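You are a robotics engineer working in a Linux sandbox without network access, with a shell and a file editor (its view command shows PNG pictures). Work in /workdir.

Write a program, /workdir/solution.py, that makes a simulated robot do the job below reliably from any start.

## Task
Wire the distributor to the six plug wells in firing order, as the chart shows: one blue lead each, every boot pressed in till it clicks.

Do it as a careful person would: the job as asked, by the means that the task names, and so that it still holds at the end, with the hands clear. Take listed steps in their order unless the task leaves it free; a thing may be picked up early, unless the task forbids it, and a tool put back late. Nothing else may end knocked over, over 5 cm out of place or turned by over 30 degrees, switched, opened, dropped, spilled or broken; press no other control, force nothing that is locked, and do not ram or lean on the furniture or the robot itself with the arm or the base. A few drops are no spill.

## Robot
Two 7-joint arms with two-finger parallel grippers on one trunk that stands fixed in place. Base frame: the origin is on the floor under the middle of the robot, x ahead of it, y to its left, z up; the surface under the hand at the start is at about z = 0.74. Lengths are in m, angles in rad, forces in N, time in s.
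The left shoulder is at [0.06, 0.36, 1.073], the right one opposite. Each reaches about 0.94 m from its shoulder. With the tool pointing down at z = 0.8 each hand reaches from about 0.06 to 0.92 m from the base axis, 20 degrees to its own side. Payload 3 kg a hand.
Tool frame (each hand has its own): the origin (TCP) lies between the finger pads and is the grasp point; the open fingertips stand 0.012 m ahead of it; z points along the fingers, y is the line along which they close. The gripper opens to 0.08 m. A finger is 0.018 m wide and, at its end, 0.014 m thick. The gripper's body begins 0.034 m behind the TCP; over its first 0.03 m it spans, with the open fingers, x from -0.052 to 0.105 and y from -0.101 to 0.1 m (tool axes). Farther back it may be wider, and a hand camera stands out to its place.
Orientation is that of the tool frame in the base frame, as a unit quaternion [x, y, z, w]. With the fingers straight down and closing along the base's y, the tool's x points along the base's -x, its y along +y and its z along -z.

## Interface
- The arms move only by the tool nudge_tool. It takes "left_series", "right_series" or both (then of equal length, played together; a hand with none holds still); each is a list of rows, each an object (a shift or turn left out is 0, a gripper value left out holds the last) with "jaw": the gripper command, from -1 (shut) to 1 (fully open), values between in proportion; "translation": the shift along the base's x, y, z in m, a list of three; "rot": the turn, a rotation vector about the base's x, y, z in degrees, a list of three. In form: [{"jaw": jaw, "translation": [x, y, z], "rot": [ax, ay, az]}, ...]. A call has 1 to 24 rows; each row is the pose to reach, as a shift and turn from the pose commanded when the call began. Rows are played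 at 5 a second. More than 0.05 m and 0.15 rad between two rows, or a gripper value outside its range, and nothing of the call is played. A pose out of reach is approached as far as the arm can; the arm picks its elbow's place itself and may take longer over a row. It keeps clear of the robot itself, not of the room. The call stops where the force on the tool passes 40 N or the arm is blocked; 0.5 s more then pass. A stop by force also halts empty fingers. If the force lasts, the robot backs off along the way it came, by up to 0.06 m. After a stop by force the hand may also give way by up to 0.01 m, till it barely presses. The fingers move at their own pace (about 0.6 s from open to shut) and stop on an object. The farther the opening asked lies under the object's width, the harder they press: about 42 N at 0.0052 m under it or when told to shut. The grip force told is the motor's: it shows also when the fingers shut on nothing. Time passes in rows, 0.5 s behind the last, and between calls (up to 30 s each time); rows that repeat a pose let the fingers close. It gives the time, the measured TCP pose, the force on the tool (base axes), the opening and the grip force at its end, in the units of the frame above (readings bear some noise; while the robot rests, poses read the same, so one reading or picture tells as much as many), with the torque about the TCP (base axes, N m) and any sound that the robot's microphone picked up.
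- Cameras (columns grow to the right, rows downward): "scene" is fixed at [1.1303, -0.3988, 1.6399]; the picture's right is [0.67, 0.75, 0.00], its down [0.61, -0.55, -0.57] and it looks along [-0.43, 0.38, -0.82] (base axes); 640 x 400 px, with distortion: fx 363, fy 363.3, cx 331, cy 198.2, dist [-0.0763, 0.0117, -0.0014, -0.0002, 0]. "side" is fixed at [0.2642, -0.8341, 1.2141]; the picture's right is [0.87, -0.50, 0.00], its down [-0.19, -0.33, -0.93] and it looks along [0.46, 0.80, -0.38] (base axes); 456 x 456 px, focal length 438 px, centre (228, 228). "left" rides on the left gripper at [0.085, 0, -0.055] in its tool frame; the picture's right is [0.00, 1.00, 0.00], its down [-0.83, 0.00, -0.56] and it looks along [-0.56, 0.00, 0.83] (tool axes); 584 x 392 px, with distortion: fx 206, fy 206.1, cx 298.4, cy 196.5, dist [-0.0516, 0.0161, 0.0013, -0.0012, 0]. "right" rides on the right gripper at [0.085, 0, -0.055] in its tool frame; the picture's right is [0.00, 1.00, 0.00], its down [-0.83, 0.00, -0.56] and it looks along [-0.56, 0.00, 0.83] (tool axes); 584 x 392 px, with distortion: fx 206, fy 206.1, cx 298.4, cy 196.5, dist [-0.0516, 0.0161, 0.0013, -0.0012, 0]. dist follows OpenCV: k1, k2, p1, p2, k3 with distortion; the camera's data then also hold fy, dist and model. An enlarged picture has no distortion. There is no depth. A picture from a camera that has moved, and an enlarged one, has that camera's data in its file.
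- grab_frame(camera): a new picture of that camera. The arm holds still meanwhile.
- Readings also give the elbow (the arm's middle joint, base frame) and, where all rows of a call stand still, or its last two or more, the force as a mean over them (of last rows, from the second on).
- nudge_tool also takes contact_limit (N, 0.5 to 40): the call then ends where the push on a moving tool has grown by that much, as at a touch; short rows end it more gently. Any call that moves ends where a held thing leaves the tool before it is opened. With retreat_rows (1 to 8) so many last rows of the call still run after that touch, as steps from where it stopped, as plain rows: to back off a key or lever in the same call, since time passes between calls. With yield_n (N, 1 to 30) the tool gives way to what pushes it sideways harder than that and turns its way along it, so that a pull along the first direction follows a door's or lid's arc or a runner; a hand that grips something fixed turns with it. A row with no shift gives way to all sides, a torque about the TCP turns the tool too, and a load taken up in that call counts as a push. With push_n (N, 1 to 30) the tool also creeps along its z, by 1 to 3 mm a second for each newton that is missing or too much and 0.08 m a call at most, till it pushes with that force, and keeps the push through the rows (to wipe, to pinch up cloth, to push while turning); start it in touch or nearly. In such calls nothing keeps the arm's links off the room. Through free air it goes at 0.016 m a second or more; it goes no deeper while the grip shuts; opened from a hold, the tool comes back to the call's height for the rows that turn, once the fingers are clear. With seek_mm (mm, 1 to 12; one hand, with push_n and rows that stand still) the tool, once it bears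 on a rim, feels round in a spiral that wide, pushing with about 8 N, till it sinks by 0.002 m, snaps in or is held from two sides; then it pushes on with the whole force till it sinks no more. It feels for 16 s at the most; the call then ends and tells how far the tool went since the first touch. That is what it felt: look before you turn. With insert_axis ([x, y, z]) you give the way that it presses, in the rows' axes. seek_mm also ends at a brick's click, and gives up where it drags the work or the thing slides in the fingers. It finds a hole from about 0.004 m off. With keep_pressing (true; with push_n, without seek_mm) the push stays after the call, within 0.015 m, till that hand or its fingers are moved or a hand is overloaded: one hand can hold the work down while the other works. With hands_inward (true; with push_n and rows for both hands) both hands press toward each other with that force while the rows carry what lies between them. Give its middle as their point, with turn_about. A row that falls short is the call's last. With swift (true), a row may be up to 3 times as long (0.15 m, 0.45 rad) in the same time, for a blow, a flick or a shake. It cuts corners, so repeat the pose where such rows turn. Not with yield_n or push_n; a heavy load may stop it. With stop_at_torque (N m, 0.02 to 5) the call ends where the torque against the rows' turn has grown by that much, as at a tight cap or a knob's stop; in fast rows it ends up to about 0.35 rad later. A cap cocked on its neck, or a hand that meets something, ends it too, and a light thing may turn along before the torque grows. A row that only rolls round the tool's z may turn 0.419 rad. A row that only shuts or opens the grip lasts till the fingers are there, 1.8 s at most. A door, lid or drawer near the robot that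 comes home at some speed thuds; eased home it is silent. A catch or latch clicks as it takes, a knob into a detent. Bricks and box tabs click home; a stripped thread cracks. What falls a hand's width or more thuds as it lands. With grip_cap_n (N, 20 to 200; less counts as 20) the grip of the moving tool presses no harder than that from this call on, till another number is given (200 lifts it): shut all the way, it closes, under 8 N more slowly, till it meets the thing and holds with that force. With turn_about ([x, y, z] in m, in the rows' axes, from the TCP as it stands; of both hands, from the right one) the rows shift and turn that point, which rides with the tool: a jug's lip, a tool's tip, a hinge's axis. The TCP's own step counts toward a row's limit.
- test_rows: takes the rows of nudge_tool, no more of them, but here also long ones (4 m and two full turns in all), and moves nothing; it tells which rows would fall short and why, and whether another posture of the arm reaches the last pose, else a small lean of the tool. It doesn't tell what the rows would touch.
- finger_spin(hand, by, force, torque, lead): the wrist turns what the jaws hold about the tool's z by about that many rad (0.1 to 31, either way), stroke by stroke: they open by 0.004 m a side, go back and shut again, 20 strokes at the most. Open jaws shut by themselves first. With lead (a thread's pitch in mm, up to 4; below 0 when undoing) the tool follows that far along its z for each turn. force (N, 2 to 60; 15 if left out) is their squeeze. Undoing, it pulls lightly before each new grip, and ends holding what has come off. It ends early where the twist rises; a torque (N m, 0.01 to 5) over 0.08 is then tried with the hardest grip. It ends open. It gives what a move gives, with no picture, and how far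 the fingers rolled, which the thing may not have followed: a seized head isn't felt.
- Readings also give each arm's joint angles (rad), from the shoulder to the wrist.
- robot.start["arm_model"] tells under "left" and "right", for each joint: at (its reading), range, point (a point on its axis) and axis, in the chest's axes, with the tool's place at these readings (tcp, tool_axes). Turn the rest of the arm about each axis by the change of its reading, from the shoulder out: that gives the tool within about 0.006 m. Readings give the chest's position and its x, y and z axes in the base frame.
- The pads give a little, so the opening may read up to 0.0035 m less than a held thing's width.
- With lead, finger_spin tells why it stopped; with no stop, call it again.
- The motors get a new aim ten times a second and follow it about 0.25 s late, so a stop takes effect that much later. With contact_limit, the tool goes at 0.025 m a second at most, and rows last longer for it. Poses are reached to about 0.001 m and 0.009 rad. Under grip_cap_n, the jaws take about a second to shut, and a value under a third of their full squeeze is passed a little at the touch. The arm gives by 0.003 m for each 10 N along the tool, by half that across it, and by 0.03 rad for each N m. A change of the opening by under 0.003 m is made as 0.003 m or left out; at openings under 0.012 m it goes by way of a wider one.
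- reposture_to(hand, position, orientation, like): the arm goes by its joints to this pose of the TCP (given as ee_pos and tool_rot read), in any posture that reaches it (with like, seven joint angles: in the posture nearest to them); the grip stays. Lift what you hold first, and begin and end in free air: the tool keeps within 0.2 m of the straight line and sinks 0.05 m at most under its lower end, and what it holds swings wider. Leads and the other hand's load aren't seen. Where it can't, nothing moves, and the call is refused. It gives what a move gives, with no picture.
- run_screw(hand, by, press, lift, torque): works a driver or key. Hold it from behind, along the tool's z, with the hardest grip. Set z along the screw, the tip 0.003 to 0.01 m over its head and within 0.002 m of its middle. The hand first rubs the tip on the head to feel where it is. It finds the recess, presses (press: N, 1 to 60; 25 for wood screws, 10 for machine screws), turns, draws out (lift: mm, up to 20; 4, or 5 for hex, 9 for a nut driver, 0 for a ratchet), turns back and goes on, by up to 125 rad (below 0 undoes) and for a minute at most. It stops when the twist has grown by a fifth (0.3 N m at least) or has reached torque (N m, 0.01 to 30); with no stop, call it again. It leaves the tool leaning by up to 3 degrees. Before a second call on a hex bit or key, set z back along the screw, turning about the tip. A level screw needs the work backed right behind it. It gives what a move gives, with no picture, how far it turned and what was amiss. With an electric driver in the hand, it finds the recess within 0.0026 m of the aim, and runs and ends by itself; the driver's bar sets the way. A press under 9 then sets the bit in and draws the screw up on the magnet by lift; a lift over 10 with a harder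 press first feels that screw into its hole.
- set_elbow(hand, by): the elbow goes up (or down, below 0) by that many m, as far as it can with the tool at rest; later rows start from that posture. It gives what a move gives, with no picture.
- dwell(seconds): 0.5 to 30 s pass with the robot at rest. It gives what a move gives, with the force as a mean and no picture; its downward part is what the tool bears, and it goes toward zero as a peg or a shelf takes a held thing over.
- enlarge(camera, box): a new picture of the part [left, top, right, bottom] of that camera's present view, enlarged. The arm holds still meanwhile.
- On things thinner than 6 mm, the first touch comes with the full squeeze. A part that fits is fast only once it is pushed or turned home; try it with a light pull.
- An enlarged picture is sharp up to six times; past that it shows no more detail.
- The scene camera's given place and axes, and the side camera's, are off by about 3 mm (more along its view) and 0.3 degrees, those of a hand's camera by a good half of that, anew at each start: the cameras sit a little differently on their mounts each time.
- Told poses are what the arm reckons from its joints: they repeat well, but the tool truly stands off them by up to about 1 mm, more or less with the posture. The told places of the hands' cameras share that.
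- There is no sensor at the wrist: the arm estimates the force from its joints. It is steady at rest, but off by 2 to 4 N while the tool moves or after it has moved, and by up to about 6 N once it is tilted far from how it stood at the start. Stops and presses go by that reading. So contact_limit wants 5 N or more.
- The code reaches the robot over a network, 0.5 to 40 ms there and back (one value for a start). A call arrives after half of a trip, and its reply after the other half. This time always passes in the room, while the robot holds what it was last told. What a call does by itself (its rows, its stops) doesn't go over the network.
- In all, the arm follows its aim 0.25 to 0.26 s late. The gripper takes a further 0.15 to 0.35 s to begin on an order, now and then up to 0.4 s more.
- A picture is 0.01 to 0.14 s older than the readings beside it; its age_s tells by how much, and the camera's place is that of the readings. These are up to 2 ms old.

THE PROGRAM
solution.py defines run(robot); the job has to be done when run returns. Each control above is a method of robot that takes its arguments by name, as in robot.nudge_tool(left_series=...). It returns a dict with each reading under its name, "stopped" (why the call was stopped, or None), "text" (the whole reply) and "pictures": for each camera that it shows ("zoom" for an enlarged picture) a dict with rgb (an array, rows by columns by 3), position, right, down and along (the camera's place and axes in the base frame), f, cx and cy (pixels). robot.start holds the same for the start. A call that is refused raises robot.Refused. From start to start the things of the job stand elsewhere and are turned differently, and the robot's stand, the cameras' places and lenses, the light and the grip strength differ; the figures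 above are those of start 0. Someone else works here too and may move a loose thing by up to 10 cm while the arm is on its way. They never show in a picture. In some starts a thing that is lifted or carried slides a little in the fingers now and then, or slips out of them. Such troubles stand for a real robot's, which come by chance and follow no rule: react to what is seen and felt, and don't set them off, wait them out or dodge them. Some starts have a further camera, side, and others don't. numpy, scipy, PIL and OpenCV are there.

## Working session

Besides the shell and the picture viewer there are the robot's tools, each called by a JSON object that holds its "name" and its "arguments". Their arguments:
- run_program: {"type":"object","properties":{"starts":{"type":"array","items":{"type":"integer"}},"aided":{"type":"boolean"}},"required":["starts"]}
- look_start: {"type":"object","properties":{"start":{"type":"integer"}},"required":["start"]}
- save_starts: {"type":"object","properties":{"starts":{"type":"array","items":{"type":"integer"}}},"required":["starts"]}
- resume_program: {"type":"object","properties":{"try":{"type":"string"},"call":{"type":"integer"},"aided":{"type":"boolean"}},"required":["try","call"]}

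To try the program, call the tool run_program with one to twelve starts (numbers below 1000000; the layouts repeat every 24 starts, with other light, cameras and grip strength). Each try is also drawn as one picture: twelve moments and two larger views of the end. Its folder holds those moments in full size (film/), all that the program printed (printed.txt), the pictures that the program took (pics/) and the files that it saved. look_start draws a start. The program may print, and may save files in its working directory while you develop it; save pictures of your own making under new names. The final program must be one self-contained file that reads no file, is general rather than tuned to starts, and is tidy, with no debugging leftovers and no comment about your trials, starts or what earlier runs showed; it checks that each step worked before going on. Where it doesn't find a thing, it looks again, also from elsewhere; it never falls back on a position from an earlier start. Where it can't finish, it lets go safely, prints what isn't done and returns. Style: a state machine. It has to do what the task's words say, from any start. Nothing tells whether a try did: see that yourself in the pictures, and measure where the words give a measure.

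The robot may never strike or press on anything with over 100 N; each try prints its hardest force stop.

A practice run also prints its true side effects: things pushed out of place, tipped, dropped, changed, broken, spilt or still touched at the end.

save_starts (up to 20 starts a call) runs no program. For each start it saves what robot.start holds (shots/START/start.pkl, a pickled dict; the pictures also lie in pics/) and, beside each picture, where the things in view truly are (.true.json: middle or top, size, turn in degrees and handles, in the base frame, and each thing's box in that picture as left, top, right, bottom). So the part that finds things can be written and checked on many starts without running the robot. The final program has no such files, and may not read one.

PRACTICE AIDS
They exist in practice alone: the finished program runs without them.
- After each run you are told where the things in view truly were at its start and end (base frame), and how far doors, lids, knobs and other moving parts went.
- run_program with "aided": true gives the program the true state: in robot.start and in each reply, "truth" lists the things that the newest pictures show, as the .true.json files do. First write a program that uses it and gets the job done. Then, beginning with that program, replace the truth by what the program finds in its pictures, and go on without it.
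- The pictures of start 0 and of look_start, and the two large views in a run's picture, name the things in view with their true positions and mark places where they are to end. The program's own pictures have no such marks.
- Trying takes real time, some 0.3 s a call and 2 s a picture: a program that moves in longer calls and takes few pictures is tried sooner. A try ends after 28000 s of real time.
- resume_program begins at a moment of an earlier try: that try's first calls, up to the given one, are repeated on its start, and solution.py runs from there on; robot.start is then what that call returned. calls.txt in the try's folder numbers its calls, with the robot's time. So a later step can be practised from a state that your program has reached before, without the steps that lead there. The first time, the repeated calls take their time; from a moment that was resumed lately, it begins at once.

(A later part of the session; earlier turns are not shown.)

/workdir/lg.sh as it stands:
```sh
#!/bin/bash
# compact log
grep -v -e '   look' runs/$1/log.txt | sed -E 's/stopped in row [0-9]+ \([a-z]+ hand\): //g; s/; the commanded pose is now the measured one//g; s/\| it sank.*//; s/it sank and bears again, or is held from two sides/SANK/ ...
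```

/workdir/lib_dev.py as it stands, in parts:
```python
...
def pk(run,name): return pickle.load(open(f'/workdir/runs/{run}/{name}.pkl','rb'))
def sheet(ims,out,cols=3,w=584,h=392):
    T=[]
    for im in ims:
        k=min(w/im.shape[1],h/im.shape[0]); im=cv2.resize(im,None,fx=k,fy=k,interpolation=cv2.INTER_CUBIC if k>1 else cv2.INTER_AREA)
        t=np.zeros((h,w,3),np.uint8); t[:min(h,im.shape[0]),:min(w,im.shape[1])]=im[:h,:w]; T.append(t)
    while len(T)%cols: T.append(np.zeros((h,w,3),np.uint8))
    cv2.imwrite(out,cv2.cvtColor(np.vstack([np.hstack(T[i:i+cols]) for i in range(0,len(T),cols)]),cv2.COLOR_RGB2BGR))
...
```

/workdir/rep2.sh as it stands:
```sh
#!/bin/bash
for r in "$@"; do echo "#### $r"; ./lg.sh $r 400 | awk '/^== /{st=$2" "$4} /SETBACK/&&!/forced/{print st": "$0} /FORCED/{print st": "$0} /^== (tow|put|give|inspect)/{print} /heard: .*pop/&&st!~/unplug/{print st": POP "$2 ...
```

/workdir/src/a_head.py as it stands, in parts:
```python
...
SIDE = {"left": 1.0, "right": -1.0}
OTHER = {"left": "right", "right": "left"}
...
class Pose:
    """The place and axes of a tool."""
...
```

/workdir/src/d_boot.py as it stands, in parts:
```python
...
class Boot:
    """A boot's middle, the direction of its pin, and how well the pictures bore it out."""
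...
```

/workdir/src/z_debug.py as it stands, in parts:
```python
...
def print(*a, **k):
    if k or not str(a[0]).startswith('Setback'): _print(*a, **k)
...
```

{"name": "run_program", "arguments": {"starts": [52,67,68,66,70,71,72,73,74,75]}}

```text
start 52: the program ran to its end; ended at 867 s after 541 calls; force stops 0; side effects: none; picture: runs/024_start52/film.png
truly, at the start (base frame, m): ignition lead middle [0.592, -0.164, 0.745]; lead boot middle [0.443, -0.142, 0.749], turned -96.0 degrees; lead boot middle [0.742, -0.173, 0.749], turned -96.0 degrees; ignition lead middle [0.595, -0.251, 0.745]; lead boot middle [0.445, -0.263, 0.749], turned -83.0 degrees; lead boot middle [0.743, -0.226, 0.749], turned -83.0 degrees; ignition lead middle [0.666, -0.36, 0.745]; lead boot middle [0.517, -0.337, 0.749], turned -96.0 degrees; lead boot middle [0.816, -0.37, 0.749], turned -96.0 degrees; ignition lead middle [0.732, 0.211, 0.745]; lead boot middle [0.583, 0.234, 0.749], turned -101.0 degrees; lead boot middle [0.879, 0.178, 0.749], turned -100.0 degrees; ignition lead middle [0.577, 0.276, 0.745]; lead boot middle [0.428, 0.294, 0.749], turned -96.0 degrees; lead boot middle [0.721, 0.236, 0.749], turned -106.0 degrees; ignition lead middle [0.713, 0.313, 0.745]
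truly, at the end (base frame, m): ignition lead middle [0.664, -0.05, 0.928]; lead boot middle [0.69, -0.089, 0.842], turned -61.0 degrees; lead boot middle [0.63, -0.016, 0.854], turned 110.0 degrees; ignition lead middle [0.662, -0.019, 0.923]; lead boot middle [0.63, -0.088, 0.842], turned -1.0 degrees; lead boot middle [0.67, 0.052, 0.854], turned 53.0 degrees; ignition lead middle [0.581, -0.017, 0.924]; lead boot middle [0.57, -0.088, 0.842], turned -68.0 degrees; lead boot middle [0.59, 0.052, 0.854], turned 129.0 degrees; ignition lead middle [0.593, 0.118, 0.928]; lead boot middle [0.57, 0.149, 0.842], turned 22.0 degrees; lead boot middle [0.63, 0.076, 0.854], turned -118.0 degrees; ignition lead middle [0.64, 0.083, 0.919]; lead boot middle [0.59, 0.008, 0.854], turned 46.0 degrees; lead boot middle [0.69, 0.148, 0.842], turned -164.0 degrees; ignition lead middle [0.662, 0.077, 0.921]
All six leads are plugged in.
plugged 12 states 89 real 1822

start 67: the program ran to its end; ended at 794 s after 501 calls; force stops 0; side effects: none; picture: runs/024_start67/film.png
truly, at the start (base frame, m): ignition lead middle [0.551, -0.249, 0.745]; lead boot middle [0.401, -0.236, 0.749], turned -92.0 degrees; lead boot middle [0.702, -0.25, 0.749], turned -93.0 degrees; ignition lead middle [0.473, -0.223, 0.745]; lead boot middle [0.323, -0.213, 0.749], turned -91.0 degrees; lead boot middle [0.624, -0.22, 0.749], turned -91.0 degrees; ignition lead middle [0.627, -0.372, 0.745]; lead boot middle [0.485, -0.423, 0.749], turned -68.0 degrees; lead boot middle [0.764, -0.31, 0.749], turned -68.0 degrees; ignition lead middle [0.53, 0.209, 0.745]; lead boot middle [0.381, 0.191, 0.749], turned -85.0 degrees; lead boot middle [0.681, 0.215, 0.749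], turned -85.0 degrees; ignition lead middle [0.537, 0.274, 0.745]; lead boot middle [0.387, 0.259, 0.749], turned -86.0 degrees; lead boot middle [0.688, 0.278, 0.749], turned -86.0 degrees; ignition lead middle [0.471, 0.338, 0.745]
truly, at the end (base frame, m): ignition lead middle [0.568, -0.1, 0.929]; lead boot middle [0.59, -0.139, 0.842], turned 0.0 degrees; lead boot middle [0.53, -0.066, 0.854], turned 53.0 degrees; ignition lead middle [0.545, 0.03, 0.918]; lead boot middle [0.59, 0.098, 0.842], turned -18.0 degrees; lead boot middle [0.491, -0.042, 0.854], turned -25.0 degrees; ignition lead middle [0.562, -0.07, 0.922]; lead boot middle [0.53, -0.138, 0.842], turned -1.0 degrees; lead boot middle [0.57, 0.002, 0.854], turned 49.0 degrees; ignition lead middle [0.504, 0.066, 0.929]; lead boot middle [0.47, 0.099, 0.842], turned 156.0 degrees; lead boot middle [0.529, 0.025, 0.854], turned 120.0 degrees; ignition lead middle [0.489, -0.067, 0.923]; lead boot middle [0.49, 0.003, 0.854], turned -91.0 degrees; lead boot middle [0.47, -0.139, 0.842], turned 174.0 degrees; ignition lead middle [0.563, 0.026, 0.92]
All six leads are plugged in.
plugged 12 states 82 real 1666

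start 68: the program ran to its end; ended at 904 s after 550 calls; force stops 1, the hardest at 40 N; side effects: none; picture: runs/024_start68/film.png
truly, at the start (base frame, m): ignition lead middle [0.526, -0.158, 0.745]; lead boot middle [0.381, -0.12, 0.749], turned -102.0 degrees; lead boot middle [0.675, -0.183, 0.749], turned -102.0 degrees; ignition lead middle [0.612, -0.263, 0.745]; lead boot middle [0.462, -0.26, 0.749], turned -89.0 degrees; lead boot middle [0.763, -0.254, 0.749], turned -89.0 degrees; ignition lead middle [0.552, -0.342, 0.745]; lead boot middle [0.402, -0.33, 0.749], turned -92.0 degrees; lead boot middle [0.703, -0.341, 0.749], turned -92.0 degrees; ignition lead middle [0.523, 0.225, 0.745]; lead boot middle [0.373, 0.217, 0.749], turned -89.0 degrees; lead boot middle [0.674, 0.221, 0.749], turned -89.0 degrees; ignition lead middle [0.627, 0.289, 0.745]; lead boot middle [0.477, 0.293, 0.749], turned -94.0 degrees; lead boot middle [0.777, 0.272, 0.749], turned -94.0 degrees; ignition lead middle [0.62, 0.379, 0.745]
truly, at the end (base frame, m): ignition lead middle [0.61, -0.051, 0.928]; lead boot middle [0.64, -0.088, 0.842], turned -82.0 degrees; lead boot middle [0.58, -0.016, 0.854], turned 168.0 degrees; ignition lead middle [0.526, -0.023, 0.923]; lead boot middle [0.52, -0.088, 0.842], turned 166.0 degrees; lead boot middle [0.54, 0.053, 0.854], turned -62.0 degrees; ignition lead middle [0.61, -0.019, 0.923]; lead boot middle [0.58, -0.088, 0.842], turned 1.0 degrees; lead boot middle [0.62, 0.052, 0.854], turned 54.0 degrees; ignition lead middle [0.597, 0.079, 0.919]; lead boot middle [0.64, 0.148, 0.842], turned -122.0 degrees; lead boot middle [0.541, 0.008, 0.854], turned 75.0 degrees; ignition lead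 middle [0.554, 0.114, 0.929]; lead boot middle [0.52, 0.148, 0.842], turned 137.0 degrees; lead boot middle [0.58, 0.076, 0.854], turned 121.0 degrees; ignition lead middle [0.61, 0.076, 0.921]
All six leads are plugged in.
plugged 12 states 90 real 1928

start 66: the program ran to its end; ended at 878 s after 547 calls; force stops 0; side effects: none; picture: runs/024_start66/film.png
truly, at the start (base frame, m): ignition lead middle [0.626, -0.354, 0.745]; lead boot middle [0.476, -0.339, 0.749], turned -93.0 degrees; lead boot middle [0.777, -0.357, 0.749], turned -94.0 degrees; ignition lead middle [0.673, -0.451, 0.745]; lead boot middle [0.531, -0.4, 0.749], turned -107.0 degrees; lead boot middle [0.818, -0.489, 0.749], turned -107.0 degrees; ignition lead middle [0.575, -0.489, 0.748]; lead boot middle [0.424, -0.484, 0.75], turned 86.0 degrees; lead boot middle [0.725, -0.504, 0.75], turned 87.0 degrees; ignition lead middle [0.579, 0.089, 0.745]; lead boot middle [0.429, 0.073, 0.749], turned -86.0 degrees; lead boot middle [0.729, 0.093, 0.749], turned -86.0 degrees; ignition lead middle [0.596, 0.145, 0.745]; lead boot middle [0.446, 0.132, 0.749], turned -88.0 degrees; lead boot middle [0.747, 0.145, 0.749], turned -88.0 degrees; ignition lead middle [0.613, 0.224, 0.745]
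truly, at the end (base frame, m): ignition lead middle [0.665, -0.2, 0.929]; lead boot middle [0.69, -0.238, 0.842], turned 54.0 degrees; lead boot middle [0.63, -0.166, 0.854], turned 54.0 degrees; ignition lead middle [0.662, -0.169, 0.922]; lead boot middle [0.63, -0.238, 0.842], turned 1.0 degrees; lead boot middle [0.67, -0.098, 0.854], turned 50.0 degrees; ignition lead middle [0.576, -0.17, 0.924]; lead boot middle [0.59, -0.097, 0.854], turned -92.0 degrees; lead boot middle [0.57, -0.239, 0.842], turned -157.0 degrees; ignition lead middle [0.645, -0.071, 0.92]; lead boot middle [0.69, -0.002, 0.842], turned 128.0 degrees; lead boot middle [0.59, -0.142, 0.854], turned 124.0 degrees; ignition lead middle [0.59, -0.037, 0.927]; lead boot middle [0.57, -0.002, 0.842], turned -31.0 degrees; lead boot middle [0.63, -0.074, 0.854], turned -47.0 degrees; ignition lead middle [0.664, -0.073, 0.92]
All six leads are plugged in.
plugged 12 states 88 real 1802

start 70: the program ran to its end; ended at 748 s after 467 calls; force stops 0; side effects: none; picture: runs/024_start70/film.png
truly, at the start (base frame, m): ignition lead middle [0.528, -0.127, 0.745]; lead boot middle [0.382, -0.089, 0.749], turned -102.0 degrees; lead boot middle [0.676, -0.152, 0.749], turned -102.0 degrees; ignition lead middle [0.678, -0.199, 0.745]; lead boot middle [0.527, -0.195, 0.749], turned -89.0 degrees; lead boot middle [0.828, -0.19, 0.749], turned -89.0 degrees; ignition lead middle [0.622, -0.267, 0.745]; lead boot middle [0.472, -0.284, 0.749], turned -81.0 degrees; lead boot middle [0.77, -0.237, 0.749], turned -81.0 degrees; ignition lead middle [0.533, 0.277, 0.745]; lead boot middle [0.382, 0.267, 0.749], turned -89.0 degrees; lead boot middle [0.683, 0.275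, 0.749], turned -89.0 degrees; ignition lead middle [0.54, 0.348, 0.745]; lead boot middle [0.39, 0.348, 0.749], turned -92.0 degrees; lead boot middle [0.691, 0.336, 0.749], turned -92.0 degrees; ignition lead middle [0.539, 0.438, 0.745]
truly, at the end (base frame, m): ignition lead middle [0.534, 0.034, 0.924]; lead boot middle [0.52, -0.038, 0.842], turned 48.0 degrees; lead boot middle [0.54, 0.102, 0.854], turned 65.0 degrees; ignition lead middle [0.617, 0.002, 0.929]; lead boot middle [0.64, -0.038, 0.842], turned 3.0 degrees; lead boot middle [0.58, 0.034, 0.854], turned 52.0 degrees; ignition lead middle [0.611, 0.032, 0.922]; lead boot middle [0.58, -0.038, 0.842], turned 56.0 degrees; lead boot middle [0.619, 0.103, 0.854], turned 45.0 degrees; ignition lead middle [0.554, 0.165, 0.929]; lead boot middle [0.52, 0.198, 0.842], turned -180.0 degrees; lead boot middle [0.579, 0.126, 0.854], turned 125.0 degrees; ignition lead middle [0.611, 0.128, 0.92]; lead boot middle [0.58, 0.198, 0.842], turned 127.0 degrees; lead boot middle [0.619, 0.058, 0.854], turned 112.0 degrees; ignition lead middle [0.589, 0.134, 0.919]
All six leads are plugged in.
plugged 12 states 72 real 1613

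start 71: the program ran to its end; ended at 757 s after 467 calls; force stops 0; side effects: none; picture: runs/024_start71/film.png
truly, at the start (base frame, m): ignition lead middle [0.64, -0.216, 0.745]; lead boot middle [0.493, -0.183, 0.749], turned -100.0 degrees; lead boot middle [0.789, -0.236, 0.749], turned -100.0 degrees; ignition lead middle [0.657, -0.304, 0.745]; lead boot middle [0.506, -0.295, 0.749], turned -91.0 degrees; lead boot middle [0.807, -0.3, 0.749], turned -91.0 degrees; ignition lead middle [0.646, -0.41, 0.745]; lead boot middle [0.501, -0.369, 0.749], turned -103.0 degrees; lead boot middle [0.793, -0.438, 0.749], turned -103.0 degrees; ignition lead middle [0.651, 0.204, 0.745]; lead boot middle [0.5, 0.208, 0.749], turned -94.0 degrees; lead boot middle [0.801, 0.187, 0.749], turned -94.0 degrees; ignition lead middle [0.703, 0.268, 0.745]; lead boot middle [0.554, 0.25, 0.749], turned -86.0 degrees; lead boot middle [0.854, 0.274, 0.749], turned -86.0 degrees; ignition lead middle [0.712, 0.347, 0.745]
truly, at the end (base frame, m): ignition lead middle [0.717, -0.099, 0.929]; lead boot middle [0.74, -0.138, 0.842], turned -1.0 degrees; lead boot middle [0.68, -0.066, 0.854], turned 57.0 degrees; ignition lead middle [0.71, -0.068, 0.922]; lead boot middle [0.681, -0.138, 0.842], turned 56.0 degrees; lead boot middle [0.719, 0.003, 0.854], turned 52.0 degrees; ignition lead middle [0.688, 0.035, 0.919]; lead boot middle [0.64, -0.042, 0.854], turned 19.0 degrees; lead boot middle [0.74, 0.099, 0.842], turned -123.0 degrees; ignition lead middle [0.637, -0.067, 0.924]; lead boot middle [0.64, 0.002, 0.854], turned -88.0 degrees; lead boot middle [0.62, -0.139, 0.842], turned -151.0 degrees; ignition lead middle [0.645, 0.066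, 0.928]; lead boot middle [0.62, 0.098, 0.842], turned 40.0 degrees; lead boot middle [0.68, 0.026, 0.854], turned -123.0 degrees; ignition lead middle [0.712, 0.028, 0.922]
All six leads are plugged in.
plugged 12 states 73 real 1516

start 72: the program ran to its end; ended at 807 s after 494 calls; force stops 2, the hardest at 40 N; side effects: none; picture: runs/024_start72/film.png
truly, at the start (base frame, m): ignition lead middle [0.716, -0.222, 0.745]; lead boot middle [0.566, -0.231, 0.749], turned -84.0 degrees; lead boot middle [0.865, -0.201, 0.749], turned -84.0 degrees; ignition lead middle [0.717, -0.282, 0.745]; lead boot middle [0.566, -0.28, 0.749], turned -88.0 degrees; lead boot middle [0.867, -0.271, 0.749], turned -88.0 degrees; ignition lead middle [0.767, -0.36, 0.745]; lead boot middle [0.616, -0.367, 0.749], turned -85.0 degrees; lead boot middle [0.916, -0.34, 0.749], turned -85.0 degrees; ignition lead middle [0.717, 0.216, 0.745]; lead boot middle [0.566, 0.212, 0.749], turned -91.0 degrees; lead boot middle [0.867, 0.208, 0.749], turned -91.0 degrees; ignition lead middle [0.709, 0.265, 0.745]; lead boot middle [0.559, 0.249, 0.749], turned -86.0 degrees; lead boot middle [0.86, 0.269, 0.749], turned -86.0 degrees; ignition lead middle [0.724, 0.327, 0.745]
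truly, at the end (base frame, m): ignition lead middle [0.675, -0.074, 0.923]; lead boot middle [0.67, -0.138, 0.842], turned 150.0 degrees; lead boot middle [0.69, 0.003, 0.854], turned -53.0 degrees; ignition lead middle [0.761, -0.068, 0.922]; lead boot middle [0.731, -0.138, 0.842], turned 31.0 degrees; lead boot middle [0.769, 0.003, 0.854], turned 53.0 degrees; ignition lead middle [0.766, -0.1, 0.929]; lead boot middle [0.79, -0.138, 0.842], turned 61.0 degrees; lead boot middle [0.73, -0.066, 0.854], turned 55.0 degrees; ignition lead middle [0.706, 0.066, 0.929]; lead boot middle [0.67, 0.099, 0.842], turned -176.0 degrees; lead boot middle [0.73, 0.026, 0.854], turned 121.0 degrees; ignition lead middle [0.748, 0.028, 0.92]; lead boot middle [0.79, 0.098, 0.842], turned -179.0 degrees; lead boot middle [0.69, -0.042, 0.854], turned 125.0 degrees; ignition lead middle [0.76, 0.027, 0.92]
All six leads are plugged in.
plugged 12 states 79 real 1641

start 73: the program ran to its end; ended at 824 s after 514 calls; force stops 0; side effects: none; picture: runs/024_start73/film.png
truly, at the start (base frame, m): ignition lead middle [0.489, -0.299, 0.745]; lead boot middle [0.338, -0.305, 0.749], turned -88.0 degrees; lead boot middle [0.636, -0.272, 0.749], turned -80.0 degrees; ignition lead middle [0.492, -0.402, 0.745]; lead boot middle [0.347, -0.361, 0.749], turned -100.0 degrees; lead boot middle [0.637, -0.445, 0.749], turned -112.0 degrees; ignition lead middle [0.605, -0.319, 0.749]; lead boot middle [0.465, -0.262, 0.749], turned -107.0 degrees; lead boot middle [0.746, -0.371, 0.749], turned -115.0 degrees; ignition lead middle [0.508, 0.137, 0.745]; lead boot middle [0.359, 0.117, 0.749], turned -87.0 degrees; lead boot middle [0.658, 0.157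, 0.749], turned -78.0 degrees; ignition lead middle [0.478, 0.221, 0.745]; lead boot middle [0.327, 0.212, 0.749], turned -89.0 degrees; lead boot middle [0.628, 0.218, 0.749], turned -89.0 degrees; ignition lead middle [0.614, 0.254, 0.745]
truly, at the end (base frame, m): ignition lead middle [0.561, -0.118, 0.922]; lead boot middle [0.531, -0.188, 0.842], turned 55.0 degrees; lead boot middle [0.569, -0.047, 0.854], turned 54.0 degrees; ignition lead middle [0.496, 0.012, 0.928]; lead boot middle [0.53, -0.024, 0.854], turned -176.0 degrees; lead boot middle [0.47, 0.048, 0.842], turned 107.0 degrees; ignition lead middle [0.567, -0.149, 0.929]; lead boot middle [0.59, -0.188, 0.842], turned -1.0 degrees; lead boot middle [0.53, -0.116, 0.854], turned 59.0 degrees; ignition lead middle [0.488, -0.118, 0.924]; lead boot middle [0.49, -0.048, 0.854], turned -88.0 degrees; lead boot middle [0.47, -0.189, 0.842], turned -172.0 degrees; ignition lead middle [0.56, -0.023, 0.92]; lead boot middle [0.53, 0.048, 0.842], turned 124.0 degrees; lead boot middle [0.569, -0.093, 0.854], turned 116.0 degrees; ignition lead middle [0.548, -0.023, 0.919]
All six leads are plugged in.
plugged 12 states 82 real 1801

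start 74: the program ran to its end; ended at 805 s after 503 calls; force stops 0; side effects: none; picture: runs/024_start74/film.png
truly, at the start (base frame, m): ignition lead middle [0.694, -0.263, 0.746]; lead boot middle [0.544, -0.242, 0.75], turned -97.0 degrees; lead boot middle [0.844, -0.274, 0.75], turned -97.0 degrees; ignition lead middle [0.752, -0.291, 0.745]; lead boot middle [0.608, -0.334, 0.749], turned -71.0 degrees; lead boot middle [0.892, -0.236, 0.749], turned -71.0 degrees; ignition lead middle [0.751, -0.442, 0.745]; lead boot middle [0.6, -0.448, 0.749], turned -85.0 degrees; lead boot middle [0.9, -0.424, 0.749], turned -85.0 degrees; ignition lead middle [0.709, 0.152, 0.745]; lead boot middle [0.56, 0.13, 0.749], turned -84.0 degrees; lead boot middle [0.859, 0.162, 0.749], turned -84.0 degrees; ignition lead middle [0.681, 0.256, 0.745]; lead boot middle [0.547, 0.187, 0.749], turned -65.0 degrees; lead boot middle [0.819, 0.313, 0.755], turned -65.0 degrees; ignition lead middle [0.791, 0.315, 0.745]
truly, at the end (base frame, m): ignition lead middle [0.768, -0.148, 0.929]; lead boot middle [0.79, -0.188, 0.842], turned -1.0 degrees; lead boot middle [0.73, -0.116, 0.854], turned 56.0 degrees; ignition lead middle [0.687, -0.116, 0.922]; lead boot middle [0.69, -0.047, 0.854], turned 63.0 degrees; lead boot middle [0.67, -0.188, 0.842], turned 68.0 degrees; ignition lead middle [0.761, -0.117, 0.922]; lead boot middle [0.731, -0.188, 0.842], turned 54.0 degrees; lead boot middle [0.77, -0.047, 0.854], turned 56.0 degrees; ignition lead middle [0.735, -0.014, 0.917]; lead boot middle [0.79, 0.048, 0.842], turned 10.0 degrees; lead boot middle [0.69, -0.093, 0.854], turned -116.0 degrees; ignition lead middle [0.693, 0.013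, 0.928]; lead boot middle [0.67, 0.048, 0.842], turned -60.0 degrees; lead boot middle [0.73, -0.024, 0.854], turned -27.0 degrees; ignition lead middle [0.761, -0.022, 0.922]
All six leads are plugged in.
plugged 12 states 80 real 1668

start 75: the program ran to its end; ended at 853 s after 529 calls; force stops 0; side effects: none; picture: runs/024_start75/film.png
truly, at the start (base frame, m): ignition lead middle [0.596, -0.238, 0.745]; lead boot middle [0.446, -0.257, 0.749], turned -80.0 degrees; lead boot middle [0.743, -0.207, 0.749], turned -80.0 degrees; ignition lead middle [0.627, -0.32, 0.745]; lead boot middle [0.477, -0.311, 0.749], turned -91.0 degrees; lead boot middle [0.778, -0.316, 0.749], turned -91.0 degrees; ignition lead middle [0.679, -0.378, 0.745]; lead boot middle [0.529, -0.359, 0.749], turned -95.0 degrees; lead boot middle [0.829, -0.384, 0.749], turned -95.0 degrees; ignition lead middle [0.585, 0.215, 0.745]; lead boot middle [0.435, 0.209, 0.749], turned -90.0 degrees; lead boot middle [0.736, 0.209, 0.749], turned -90.0 degrees; ignition lead middle [0.654, 0.247, 0.745]; lead boot middle [0.503, 0.256, 0.749], turned -96.0 degrees; lead boot middle [0.803, 0.225, 0.749], turned -96.0 degrees; ignition lead middle [0.618, 0.348, 0.745]
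truly, at the end (base frame, m): ignition lead middle [0.665, -0.101, 0.929]; lead boot middle [0.69, -0.139, 0.842], turned 53.0 degrees; lead boot middle [0.63, -0.066, 0.854], turned 51.0 degrees; ignition lead middle [0.588, -0.068, 0.924]; lead boot middle [0.57, -0.138, 0.842], turned 5.0 degrees; lead boot middle [0.59, 0.002, 0.854], turned 55.0 degrees; ignition lead middle [0.66, -0.069, 0.923]; lead boot middle [0.63, -0.138, 0.842], turned -1.0 degrees; lead boot middle [0.67, 0.002, 0.854], turned 50.0 degrees; ignition lead middle [0.639, 0.033, 0.917]; lead boot middle [0.69, 0.098, 0.842], turned -51.0 degrees; lead boot middle [0.591, -0.042, 0.854], turned -24.0 degrees; ignition lead middle [0.603, 0.064, 0.929]; lead boot middle [0.57, 0.098, 0.842], turned -176.0 degrees; lead boot middle [0.629, 0.026, 0.854], turned 96.0 degrees; ignition lead middle [0.66, 0.026, 0.922]
All six leads are plugged in.
plugged 12 states 86 real 1808
```

```bash
cd /workdir && cp solution.py sol_024_hook.py; rm -rf src_v3; cp -r src src_v3; ./rep2.sh $(ls runs | grep ^024_) | grep -v -e FORCED -e '== inspect' | awk '{printf "%s%s", ($0~/^####/?"\n":" | "), $0}' | sed 's/ call [0-9]* t [0-9]*//g'; echo; for s in 68 72; do ./lg.sh 024_start$s 330 | grep -B7 'SETBACK.*passed its limit' | grep -v '   !' | sed -E 's/\(the readings[^)]*\)//'| cut -c1-260; done
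```

```text
#### 024_start52 | == tow lead 4 | plug_tower 4: SETBACK 240 the right hand's grip will not do  | catch 6: SETBACK 338 the fingers did not close on a boot  | plug_tower 6: SETBACK 363 the left hand's grip will not do  | plug_tower 6: SETBACK 385 the left hand's grip will not do  | plug_tower 1: SETBACK 448 the left hand's grip will not do  | plug_tower 1: SETBACK 495 the left hand's grip will not do 
#### 024_start66 | plug_well 3: SETBACK 215 no click  | catch 4: SETBACK 263 the fingers did not close on a boot  | catch 4: SETBACK 277 the fingers did not close on a boot  | plug_tower 4: SETBACK 297 the right hand's grip will not do  | plug_tower 4: SETBACK 319 the right hand's grip will not do  | plug_tower 4: SETBACK 339 the right hand's grip will not do  | == tow lead 1
#### 024_start67 | pick 2: SETBACK 26 TOUCH | pick 2: SETBACK 57 TOUCH | == tow lead 3 | plug_tower 6: SETBACK 360 the right hand's grip will not do  | plug_tower 6: SETBACK 382 the right hand's grip will not do 
#### 024_start68 | plug_tower 3: SETBACK 183 the left hand's grip will not do  | == tow lead 6 | plug_tower 6: SETBACK 356 the right hand's grip will not do  | plug_tower 6: SETBACK 378 the right hand's grip will not do  | == tow lead 1 | plug_tower 1: SETBACK 484 the right hand's grip will not do  | plug_tower 1: SETBACK 504 the left hand's grip will not do 
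#### 024_start70 | == tow lead 6 | plug_tower 6: SETBACK 342 the left hand's grip will not do 
#### 024_start71 | plug_tower 4: SETBACK 252 the right hand's grip will not do  | == tow lead 6 | tow 6: SETBACK 301 the held thing left the tool  | == tow lead 1
#### 024_start72 | catch 2: SETBACK 72 the hanging boot has moved  | == tow lead 6 | == tow lead 6 | == tow lead 1 | plug_tower 1: SETBACK 446 the left hand's grip will not do 
#### 024_start73 | == tow lead 3 | plug_tower 4: SETBACK 263 the right hand's grip will not do  | plug_tower 4: SETBACK 283 the right hand's grip will not do  | plug_tower 4: SETBACK 305 the right hand's grip will not do  | == tow lead 1
#### 024_start74 | pick 5: SETBACK 115 the held thing left the tool  | pick 4: SETBACK 253 TOUCH | plug_tower 4: SETBACK 284 the right hand's grip will not do  | plug_tower 6: SETBACK 348 the right hand's grip will not do  | == tow lead 1
#### 024_start75 | plug_tower 4: SETBACK 260 the right hand's grip will not do  | plug_tower 4: SETBACK 296 the right hand's grip will not do  | == tow lead 6 | plug_tower 6: SETBACK 373 the right hand's grip will not do  | plug_tower 6: SETBACK 420 the left hand's grip will not do 
```

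```bash
cd /workdir && for s in 68 72; do ./lg.sh 024_start$s 330 | grep -B6 -A3 '!.*passed its limit' | sed -E 's/\(the readings[^)]*\)//g'| cut -c1-230; echo; done;  ./lg.sh 024_start66 230 | grep -B9 'SETBACK 215'; ./lg.sh 024_start67 330 | grep -B4 'SETBACK \(26\|57\) ' | grep -v '   !' | sed -E 's/\(the readings[^)]*\)//g; s/the force on.*tool got//'| cut -c1-230
```

```text
   grip 296 left 0.025 -> 0.025 0.1 F [0.8, 1.0, -0.7]
== find_lead lead 6 call 298 t 483
   boot [0.449  0.1574 0.7525] [-0.28  0.96 -0.09] 0.65
   boot [0.4605 0.0461 0.7556] [-0.26  0.9  -0.35] 0.63
== tow lead 6 call 303 t 486
   plan left [0.449  0.1574 0.749 ] [-0.28  0.96 -0.  ] 0.65 tcp [0.4474 0.1592 0.7548] z [ 0.2  -0.23 -0.95] x [-0.63  0.71 -0.31] 0.041494875415664725
   ! 306 ['l'] the force on the tool passed its limit at 40 N  the force on the tool passed its limit at 40 N 
   grip 307 left 0 -> 0.0179 27.9 F [-1.2, 1.1, -0.2]
   grip 310 left 0.025 -> 0.0252 1.4 F [-0.8, 1.0, 2.1]
   ! 313 reposture_to [] None 

   pressed 295 True bearing 90 tip-socket [ 0.0001  0.0007 -0.0127] F [0.9, -1.7, 3.3] q [0.522, 0.695, -0.351, 1.808, 1.424, 1.098, -2.323]
   grip 296 left 0.025 -> 0.0245 0.0 F [2.0, -1.5, 2.0]
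== find_lead lead 6 call 298 t 477
   boot [0.6017 0.1549 0.7479] [0.31 0.95 0.04] 0.74
== tow lead 6 call 303 t 480
   plan left [0.6017 0.1549 0.749 ] [0.31 0.95 0.  ] 0.74 tcp [0.5766 0.0587 0.7525] z [ 0.  0. -1.] x [0.06 1.   0.  ] 0.0178
   ! 306 ['l'] the force on the tool passed its limit at 40 N  the force on the tool passed its limit at 40 N 
   grip 307 left 0 -> 0.006 38.4 F [1.4, -3.5, 1.6]
   grip 311 left 0.025 -> 0.025 0.1 F [0.6, -2.7, 1.1]
== find_lead lead 6 call 313 t 511
--
== recover lead 6 call 327 t 533
   grip 329 left 0.025 -> 0.025 0.0 F [-0.5, -1.5, -1.1]
== find_lead lead 6 call 331 t 541
   boot [0.5765 0.098  0.7499] [-0.07  1.    0.03] 0.74
== tow lead 6 call 336 t 544
   plan left [0.5765 0.098  0.749 ] [-0.07  1.    0.  ] 0.74 tcp [0.5826 0.0438 0.7525] z [ 0.  0. -1.] x [-0.17  0.98  0.  ] 0.0178
   ! 339 ['l'] the force on the tool passed its limit at 40 N  the force on the tool passed its limit at 40 N 
   grip 340 left 0 -> 0.0058 38.2 F [0.4, -2.3, 0.4]
   grip 344 left 0.025 -> 0.0248 0.0 F [0.6, -2.6, 0.6]
== find_lead lead 6 call 346 t 574

   grip 206 left 0.025 -> 0.0244 0.0 F [1.0, -0.5, 1.1]
== plug_well lead 3 call 208 t 328
   held 1 gain 0.10 [-0.0001 -0.0002  0.0092] [0.7  0.01 0.71] 0.83 lean 45.4 tip moved [ 0.0012 -0.     -0.002 ]
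   held 1 gain 0.10 [-0.001  -0.0002  0.0099] [0.67 0.01 0.74] 0.83 lean 47.8 tip moved [-0.0003 -0.     -0.0006]
   held 1 gain 0.03 [ 0.0003 -0.0004  0.0093] [0.72 0.   0.7 ] 0.77 lean 44.2 tip moved [ 0.0024 -0.0002 -0.0016]
   ! 214 ['r'] SANK went: [-0.0005, -0.0042, -0.0082] 
   pressed 214 False bearing -89 tip-socket [-0.0004 -0.0031 -0.0081] F [-0.5, 1.8, 1.9] q [0.38, 0.703, -0.457, 1.773, 1.251, 1.229, -2.358]
   ! 215 ['r'] SANK went: [-0.0004, -0.0007, -0.0002] 
   pressed 215 False bearing -88 tip-socket [-0.0003 -0.003  -0.0085] F [0.2, 3.0, 0.7] q [0.351, 0.702, -0.429, 1.775, 1.26, 1.237, -2.4]
   SETBACK 215 no click {'left': (([0.51  , 0.2106, 1.0587]), 0.0244, [3.7, 1.5, 0.4]), 'right': (([ 0.69  , -0.248 ,  0.8531]), 0.0176, [0.2, 3.0, 0.7])}
== pick lead 2 call 22 t 29
   plan right [ 0.4876 -0.4223  0.749 ] [-0.92 -0.38  0.  ] 0.75 tcp [ 0.4936 -0.4198  0.757 ] z [-0.62 -0.26 -0.74] x [-0.69 -0.29  0.67] 0.036
   lying [ 0.4866 -0.4221  0.749 ] [-0.93 -0.38 -0.  ] 0.94 moved [-0.001   0.0002 -0.    ]
   SETBACK 26  {'left': (([0.4078, 0.3092, 1.0576]), 0.08, [-2.9, -0.1, 0.9]), 'right': (([ 0.5046, -0.4146,  0.7711]), 0.0363, [1.6, 1.0, -2.0])}
--
== pick lead 2 call 53 t 75
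   plan right [ 0.4878 -0.4217  0.749 ] [-0.91 -0.41 -0.  ] 0.75 tcp [ 0.4937 -0.4191  0.757 ] z [-0.61 -0.27 -0.74] x [-0.68 -0.3   0.67] 0.036
   lying [ 0.4867 -0.422   0.7489] [-0.93 -0.38 -0.  ] 0.94 moved [-0.001  -0.0003 -0.0001]
   SETBACK 57  {'left': (([0.4078, 0.3091, 1.0576]), 0.08, [-1.6, -2.1, 1.1]), 'right': (([ 0.4987, -0.4166,  0.7645]), 0.036, [2.5, 0.5, -1.5])}
```

```bash
cd /workdir && ./lg.sh 023_start67 200 | sed -n '3,16p' | cut -c1-190; ./lg.sh 024_start67 200 | sed -n '3,42p' | grep -e plan -e '==' -e grip | cut -c1-190; python - <<'EOF'
from dev import *
ims=[pk('024_start67','view%03d'%n)['picture']['rgb'] for n in (19,21,24)]
S=pk('024_start67','start')['pictures']; ims+=[S['scene']['rgb']]+([S['side']['rgb']] if 'side' in S else [])
sheet(ims,'v/a.png',3,600,400)
EOF
```

```text
== find_lead lead 2 call 17 t 26
   boot [ 0.325  -0.2123  0.745 ] [-1.    0.02  0.03] 0.81
   boot [ 0.4887 -0.4224  0.7454] [-0.92 -0.4  -0.01] 0.75
   boot [ 0.4037 -0.2352  0.7452] [-1.    0.02  0.04] 0.69
   boot [ 0.6269 -0.2181  0.7454] [ 1.   -0.03  0.03] 0.48
== pick lead 2 call 22 t 29
   plan right [ 0.4887 -0.4224  0.749 ] [-0.92 -0.4  -0.  ] 0.75 tcp [ 0.4946 -0.4198  0.757 ] z [-0.61 -0.27 -0.74] x [-0.68 -0.3   0.67] 0.036
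   lying [ 0.4864 -0.422   0.749 ] [-0.93 -0.38 -0.  ] 0.95 moved [-0.0023  0.0005 -0.    ]
   grip 27 right 0 -> 0.0176 41.9 F [2.1, 0.3, -0.3]
== present lead 2 call 28 t 42
== catch lead 2 call 29 t 45
   FORCED A ('right',)
   ! 30 ['r'] None heard: thud, thud
== recover lead 2 call 31 t 48
== find_lead lead 2 call 17 t 26
== pick lead 2 call 22 t 29
   plan right [ 0.4876 -0.4223  0.749 ] [-0.92 -0.38  0.  ] 0.75 tcp [ 0.4936 -0.4198  0.757 ] z [-0.62 -0.26 -0.74] x [-0.69 -0.29  0.67] 0.036
== recover lead 2 call 26 t 35
   grip 28 right 0.0363 -> 0.0363 0.1 F [1.1, 1.6, -2.2]
== find_lead lead 2 call 30 t 42
== pick lead 2 call 35 t 45
   plan right [ 0.3245 -0.2125  0.749 ] [-1.    0.02  0.  ] 0.82 tcp [ 0.331  -0.2126  0.757 ] z [-0.5   0.01 -0.87] x [-0.87  0.02  0.5 ] 0.036
   grip 40 right 0 -> 0.0174 42.2 F [1.9, 0.9, -0.9]
== present lead 2 call 41 t 58
== catch lead 2 call 42 t 61
== recover lead 2 call 44 t 64
   grip 46 right 0.025 -> 0.025 0.1 F [-0.5, -0.2, -0.6]
== find_lead lead 2 call 48 t 72
== pick lead 2 call 53 t 75
   plan right [ 0.4878 -0.4217  0.749 ] [-0.91 -0.41 -0.  ] 0.75 tcp [ 0.4937 -0.4191  0.757 ] z [-0.61 -0.27 -0.74] x [-0.68 -0.3   0.67] 0.036
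== recover lead 2 call 57 t 82
   grip 59 right 0.036 -> 0.036 0.1 F [2.4, 0.5, -1.4]
== find_lead lead 2 call 61 t 90
```

View /workdir/v/a.png

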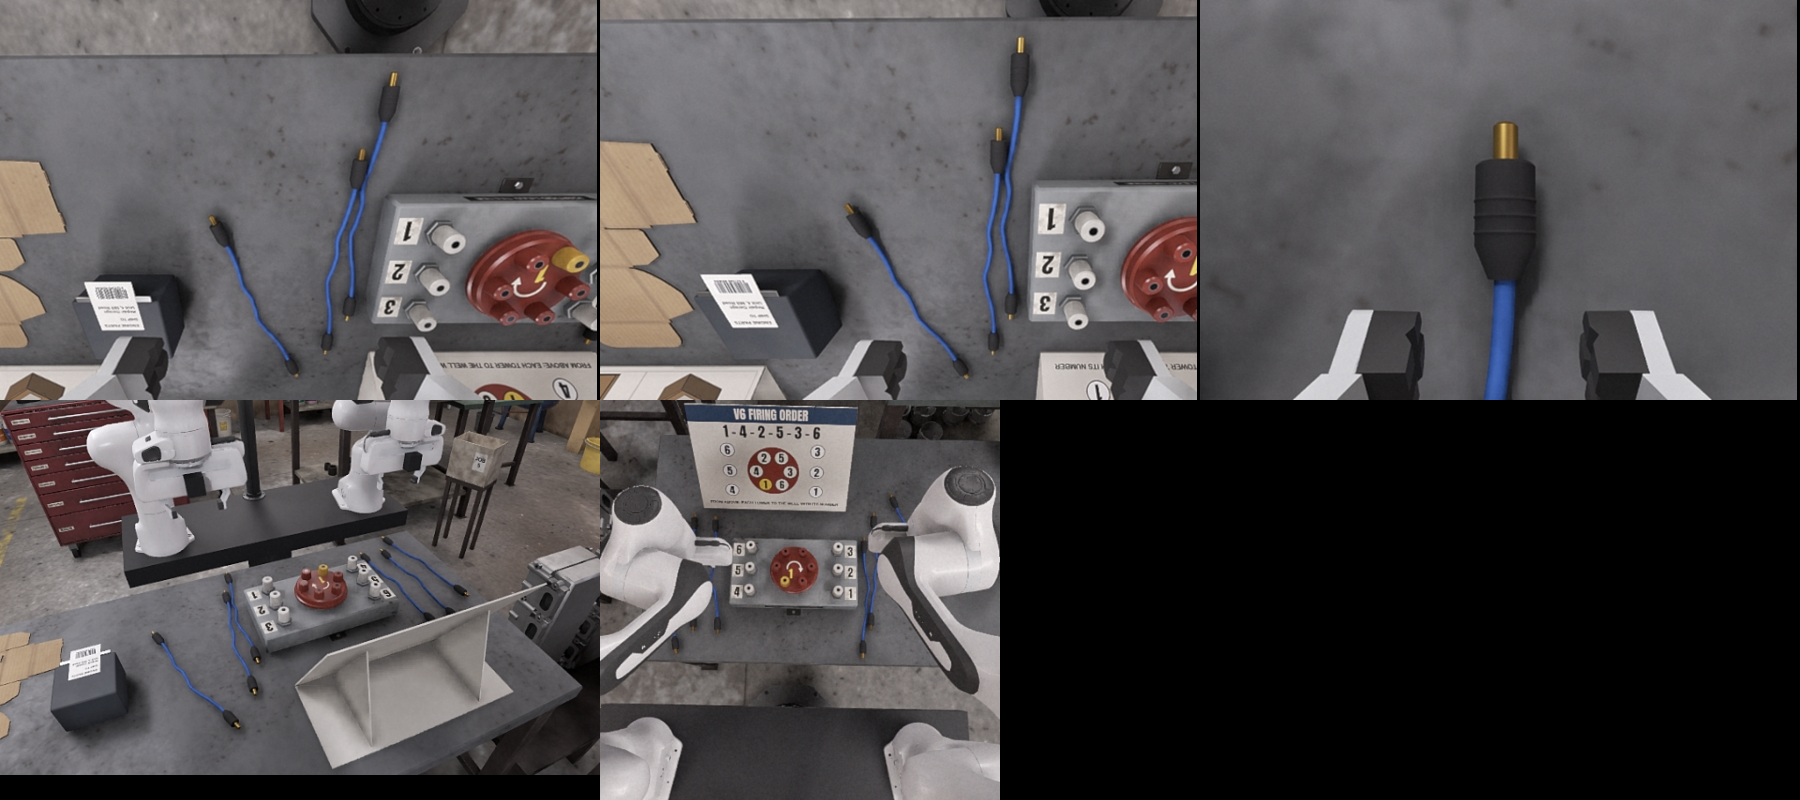

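```bash
cd /workdir && cat > t29.py <<'EOF'
from dev import *
import re
num=lambda s:np.array([float(x) for x in re.findall(r'-?\d+\.?\d*(?:e-?\d+)?',s)])
rows=[]
for d in sorted(sum([glob.glob(f'runs/{p}_*') for p in sys.argv[1:]],[])):
    run=d[5:]; st=None; cur=None
    for l in open(d+'/log.txt'):
        m=re.match(r'== (\w+) lead (\w+) call (\d+)',l)
        if m:
            st,lead,call=m.groups(); k=0
            if st=='catch': cur=None
        if st=='catch' and l.startswith('   look'): lk=int(l.split()[1])
        if st=='catch' and l.startswith('   boot') and cur is None: cur=dict(b=num(l),run=run,lead=lead,call=call)
        if st=='catch' and l.startswith('   grip') and cur:
            cur['lk']=lk; cur['hand']=l.split()[2]; cur['open']=float(l.split()[5]); P=pk(run,'view%03d'%lk)['poses']; cur['holder']=Pose(*P[OTHER[cur['hand']]]); rows.append(cur)
            cur['var']=pk(run,'state%03d'%int(call))['catches'][cur['hand']]
        if st=='plug_tower' and l.startswith('   held 2') and cur and 'hand' in cur:
            order=['left','right'] if int(lead)<4 else ['right','left']
            if order[k]==cur['hand'] and 'g' not in cur: v=num(l.split('gain')[1]); cur['g']=Boot(v[1:4],v[4:7])
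            k+=1
pickle.dump([{k:v for k,v in r.items() if k in('run','lead','call','lk','hand','var','open')}|dict(a=-r['g'].centre@np.cross(Y,r['g'].axis) if 'g' in r else (0.03 if r['open']<0.003 else np.nan)) for r in rows],open('catches.pkl','wb'))
for r in rows:
    s=SIDE[r['hand']]; rel=(r['b'][:3]-r['holder'].position)*[1,s,1]; ax=r['b'][3:6]*[1,s,1]
    a=-r['g'].centre@np.cross(Y,r['g'].axis) if 'g' in r else (0.03 if r['open']<0.003 else np.nan)
    if r['var'] or a>0.0125: print(r['run'][-6:],r['lead'],r['lk'],r['hand'][0],'v',r['var'],'%.4f'%a,rel.round(3),ax,'lean %.0f'%np.degrees(np.arctan2(r['g'].axis[2],r['g'].axis[0])) if 'g' in r else '')
print(len(rows))
EOF
python t29.py 024
```

```text
tart52 4 232 r v 0 0.0148 [-0.008  0.204 -0.137] [-0.04  0.4  -0.92] lean 49
tart52 4 252 r v 1 0.0079 [-0.009  0.205 -0.138] [-0.05  0.39 -0.92] lean 43
tart52 6 336 l v 0 0.0300 [ 0.008  0.205 -0.128] [ 0.04  0.46 -0.89] 
tart52 6 350 l v 1 0.0168 [ 0.005  0.204 -0.129] [ 0.02  0.51 -0.86] lean 45
tart52 6 375 l v 2 0.0151 [ 0.007  0.202 -0.13 ] [ 0.01  0.53 -0.85] lean 46
tart52 6 397 l v 3 0.0100 [ 0.008  0.201 -0.13 ] [ 0.02  0.49 -0.87] lean 43
tart52 1 440 l v 0 0.0142 [ 0.013  0.204 -0.118] [ 0.03  0.5  -0.86] lean 48
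tart52 1 460 l v 1 0.0127 [ 0.003  0.198 -0.127] [-0.    0.47 -0.88] lean 45
tart52 1 507 l v 2 0.0080 [-0.009  0.199 -0.134] [-0.06  0.43 -0.9 ] lean 43
tart66 4 261 l v 0 0.0300 [-0.006  0.204 -0.155] [-0.05  0.39 -0.92] 
tart66 4 275 l v 1 0.0300 [-0.03   0.219 -0.151] [-0.14  0.45 -0.88] 
tart66 4 289 l v 2 nan [-0.015  0.195 -0.178] [-0.09  0.3  -0.95] 
tart66 4 309 r v 1 0.0100 [-0.023  0.203 -0.132] [-0.15  0.4  -0.9 ] lean 43
tart66 4 331 r v 2 0.0159 [-0.019  0.204 -0.132] [-0.14  0.37 -0.92] lean 46
tart66 4 351 r v 3 0.0115 [-0.016  0.199 -0.137] [-0.13  0.39 -0.91] lean 43
tart67 6 372 r v 1 0.0092 [-0.011  0.206 -0.136] [-0.07  0.39 -0.92] lean 43
tart67 6 394 r v 2 0.0106 [ 0.005  0.204 -0.137] [-0.05  0.35 -0.94] lean 46
tart67 1 467 r v 1 0.0095 [-0.018  0.208 -0.137] [-0.01  0.39 -0.92] lean 43
tart68 3 175 l v 0 0.0143 [ 0.003  0.204 -0.127] [ 0.01  0.47 -0.88] lean 49
tart68 3 195 l v 1 0.0107 [ 0.004  0.201 -0.133] [ 0.01  0.43 -0.9 ] lean 43
tart68 6 368 r v 1 0.0083 [-0.013  0.203 -0.131] [-0.08  0.42 -0.9 ] lean 44
tart68 6 390 r v 2 0.0088 [ 0.001  0.206 -0.132] [-0.07  0.42 -0.9 ] lean 45
tart68 1 474 r v 0 0.0153 [-0.039  0.192 -0.146] [-0.14  0.37 -0.92] lean 48
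tart68 1 496 r v 1 nan [-0.031  0.185 -0.166] [-0.12  0.35 -0.93] 
tart68 1 516 l v 1 0.0060 [-0.015  0.198 -0.138] [-0.14  0.35 -0.93] lean 43
tart70 6 332 l v 0 0.0194 [ 0.01   0.205 -0.137] [ 0.05  0.42 -0.9 ] lean 47
tart70 6 354 l v 1 0.0124 [ 0.012  0.202 -0.134] [ 0.03  0.45 -0.89] lean 45
tart71 4 244 r v 0 0.0159 [-0.004  0.209 -0.138] [-0.02  0.41 -0.91] lean 49
tart71 4 264 r v 1 0.0097 [-0.007  0.208 -0.14 ] [-0.03  0.41 -0.91] lean 43
tart72 2 84 r v 1 0.0088 [-0.02   0.208 -0.143] [-0.13  0.19 -0.97] lean 41
tart72 1 438 l v 0 0.0150 [-0.009  0.205 -0.138] [-0.04  0.41 -0.91] lean 48
tart72 1 459 l v 1 0.0079 [-0.009  0.205 -0.138] [-0.04  0.43 -0.9 ] lean 45
tart73 4 255 r v 0 0.0183 [-0.009  0.207 -0.127] [-0.01  0.5  -0.86] lean 49
tart73 4 275 r v 1 0.0153 [-0.006  0.206 -0.13 ] [-0.03  0.49 -0.87] lean 45
tart73 4 295 r v 2 0.0120 [-0.005  0.206 -0.131] [-0.02  0.5  -0.86] lean 46
tart73 4 317 r v 3 0.0081 [-0.001  0.207 -0.124] [-0.02  0.48 -0.88] lean 40
tart73 1 480 r v 1 0.0086 [-0.013  0.205 -0.137] [ 0.01  0.19 -0.98] lean 42
tart74 4 276 r v 0 0.0171 [ 0.     0.199 -0.128] [-0.01  0.44 -0.9 ] lean 49
tart74 4 296 r v 1 0.0115 [ 0.002  0.197 -0.132] [-0.02  0.44 -0.9 ] lean 43
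tart74 6 340 r v 0 0.0144 [-0.009  0.2   -0.156] [-0.04  0.38 -0.92] lean 49
tart74 6 360 r v 1 0.0081 [-0.01   0.199 -0.156] [-0.06  0.39 -0.92] lean 43
tart75 4 308 r v 1 0.0057 [ 0.008  0.214 -0.136] [ 0.04  0.43 -0.9 ] lean 42
tart75 6 365 r v 0 0.0189 [-0.014  0.201 -0.125] [-0.14  0.46 -0.88] lean 22
tart75 6 385 r v 1 0.0124 [-0.012  0.2   -0.129] [-0.14  0.48 -0.87] lean 45
tart75 6 410 l v 0 0.0131 [-0.03   0.202 -0.127] [-0.12  0.36 -0.93] lean 47
tart75 6 432 l v 1 0.0086 [-0.03   0.199 -0.131] [-0.13  0.37 -0.92] lean 44
117
```

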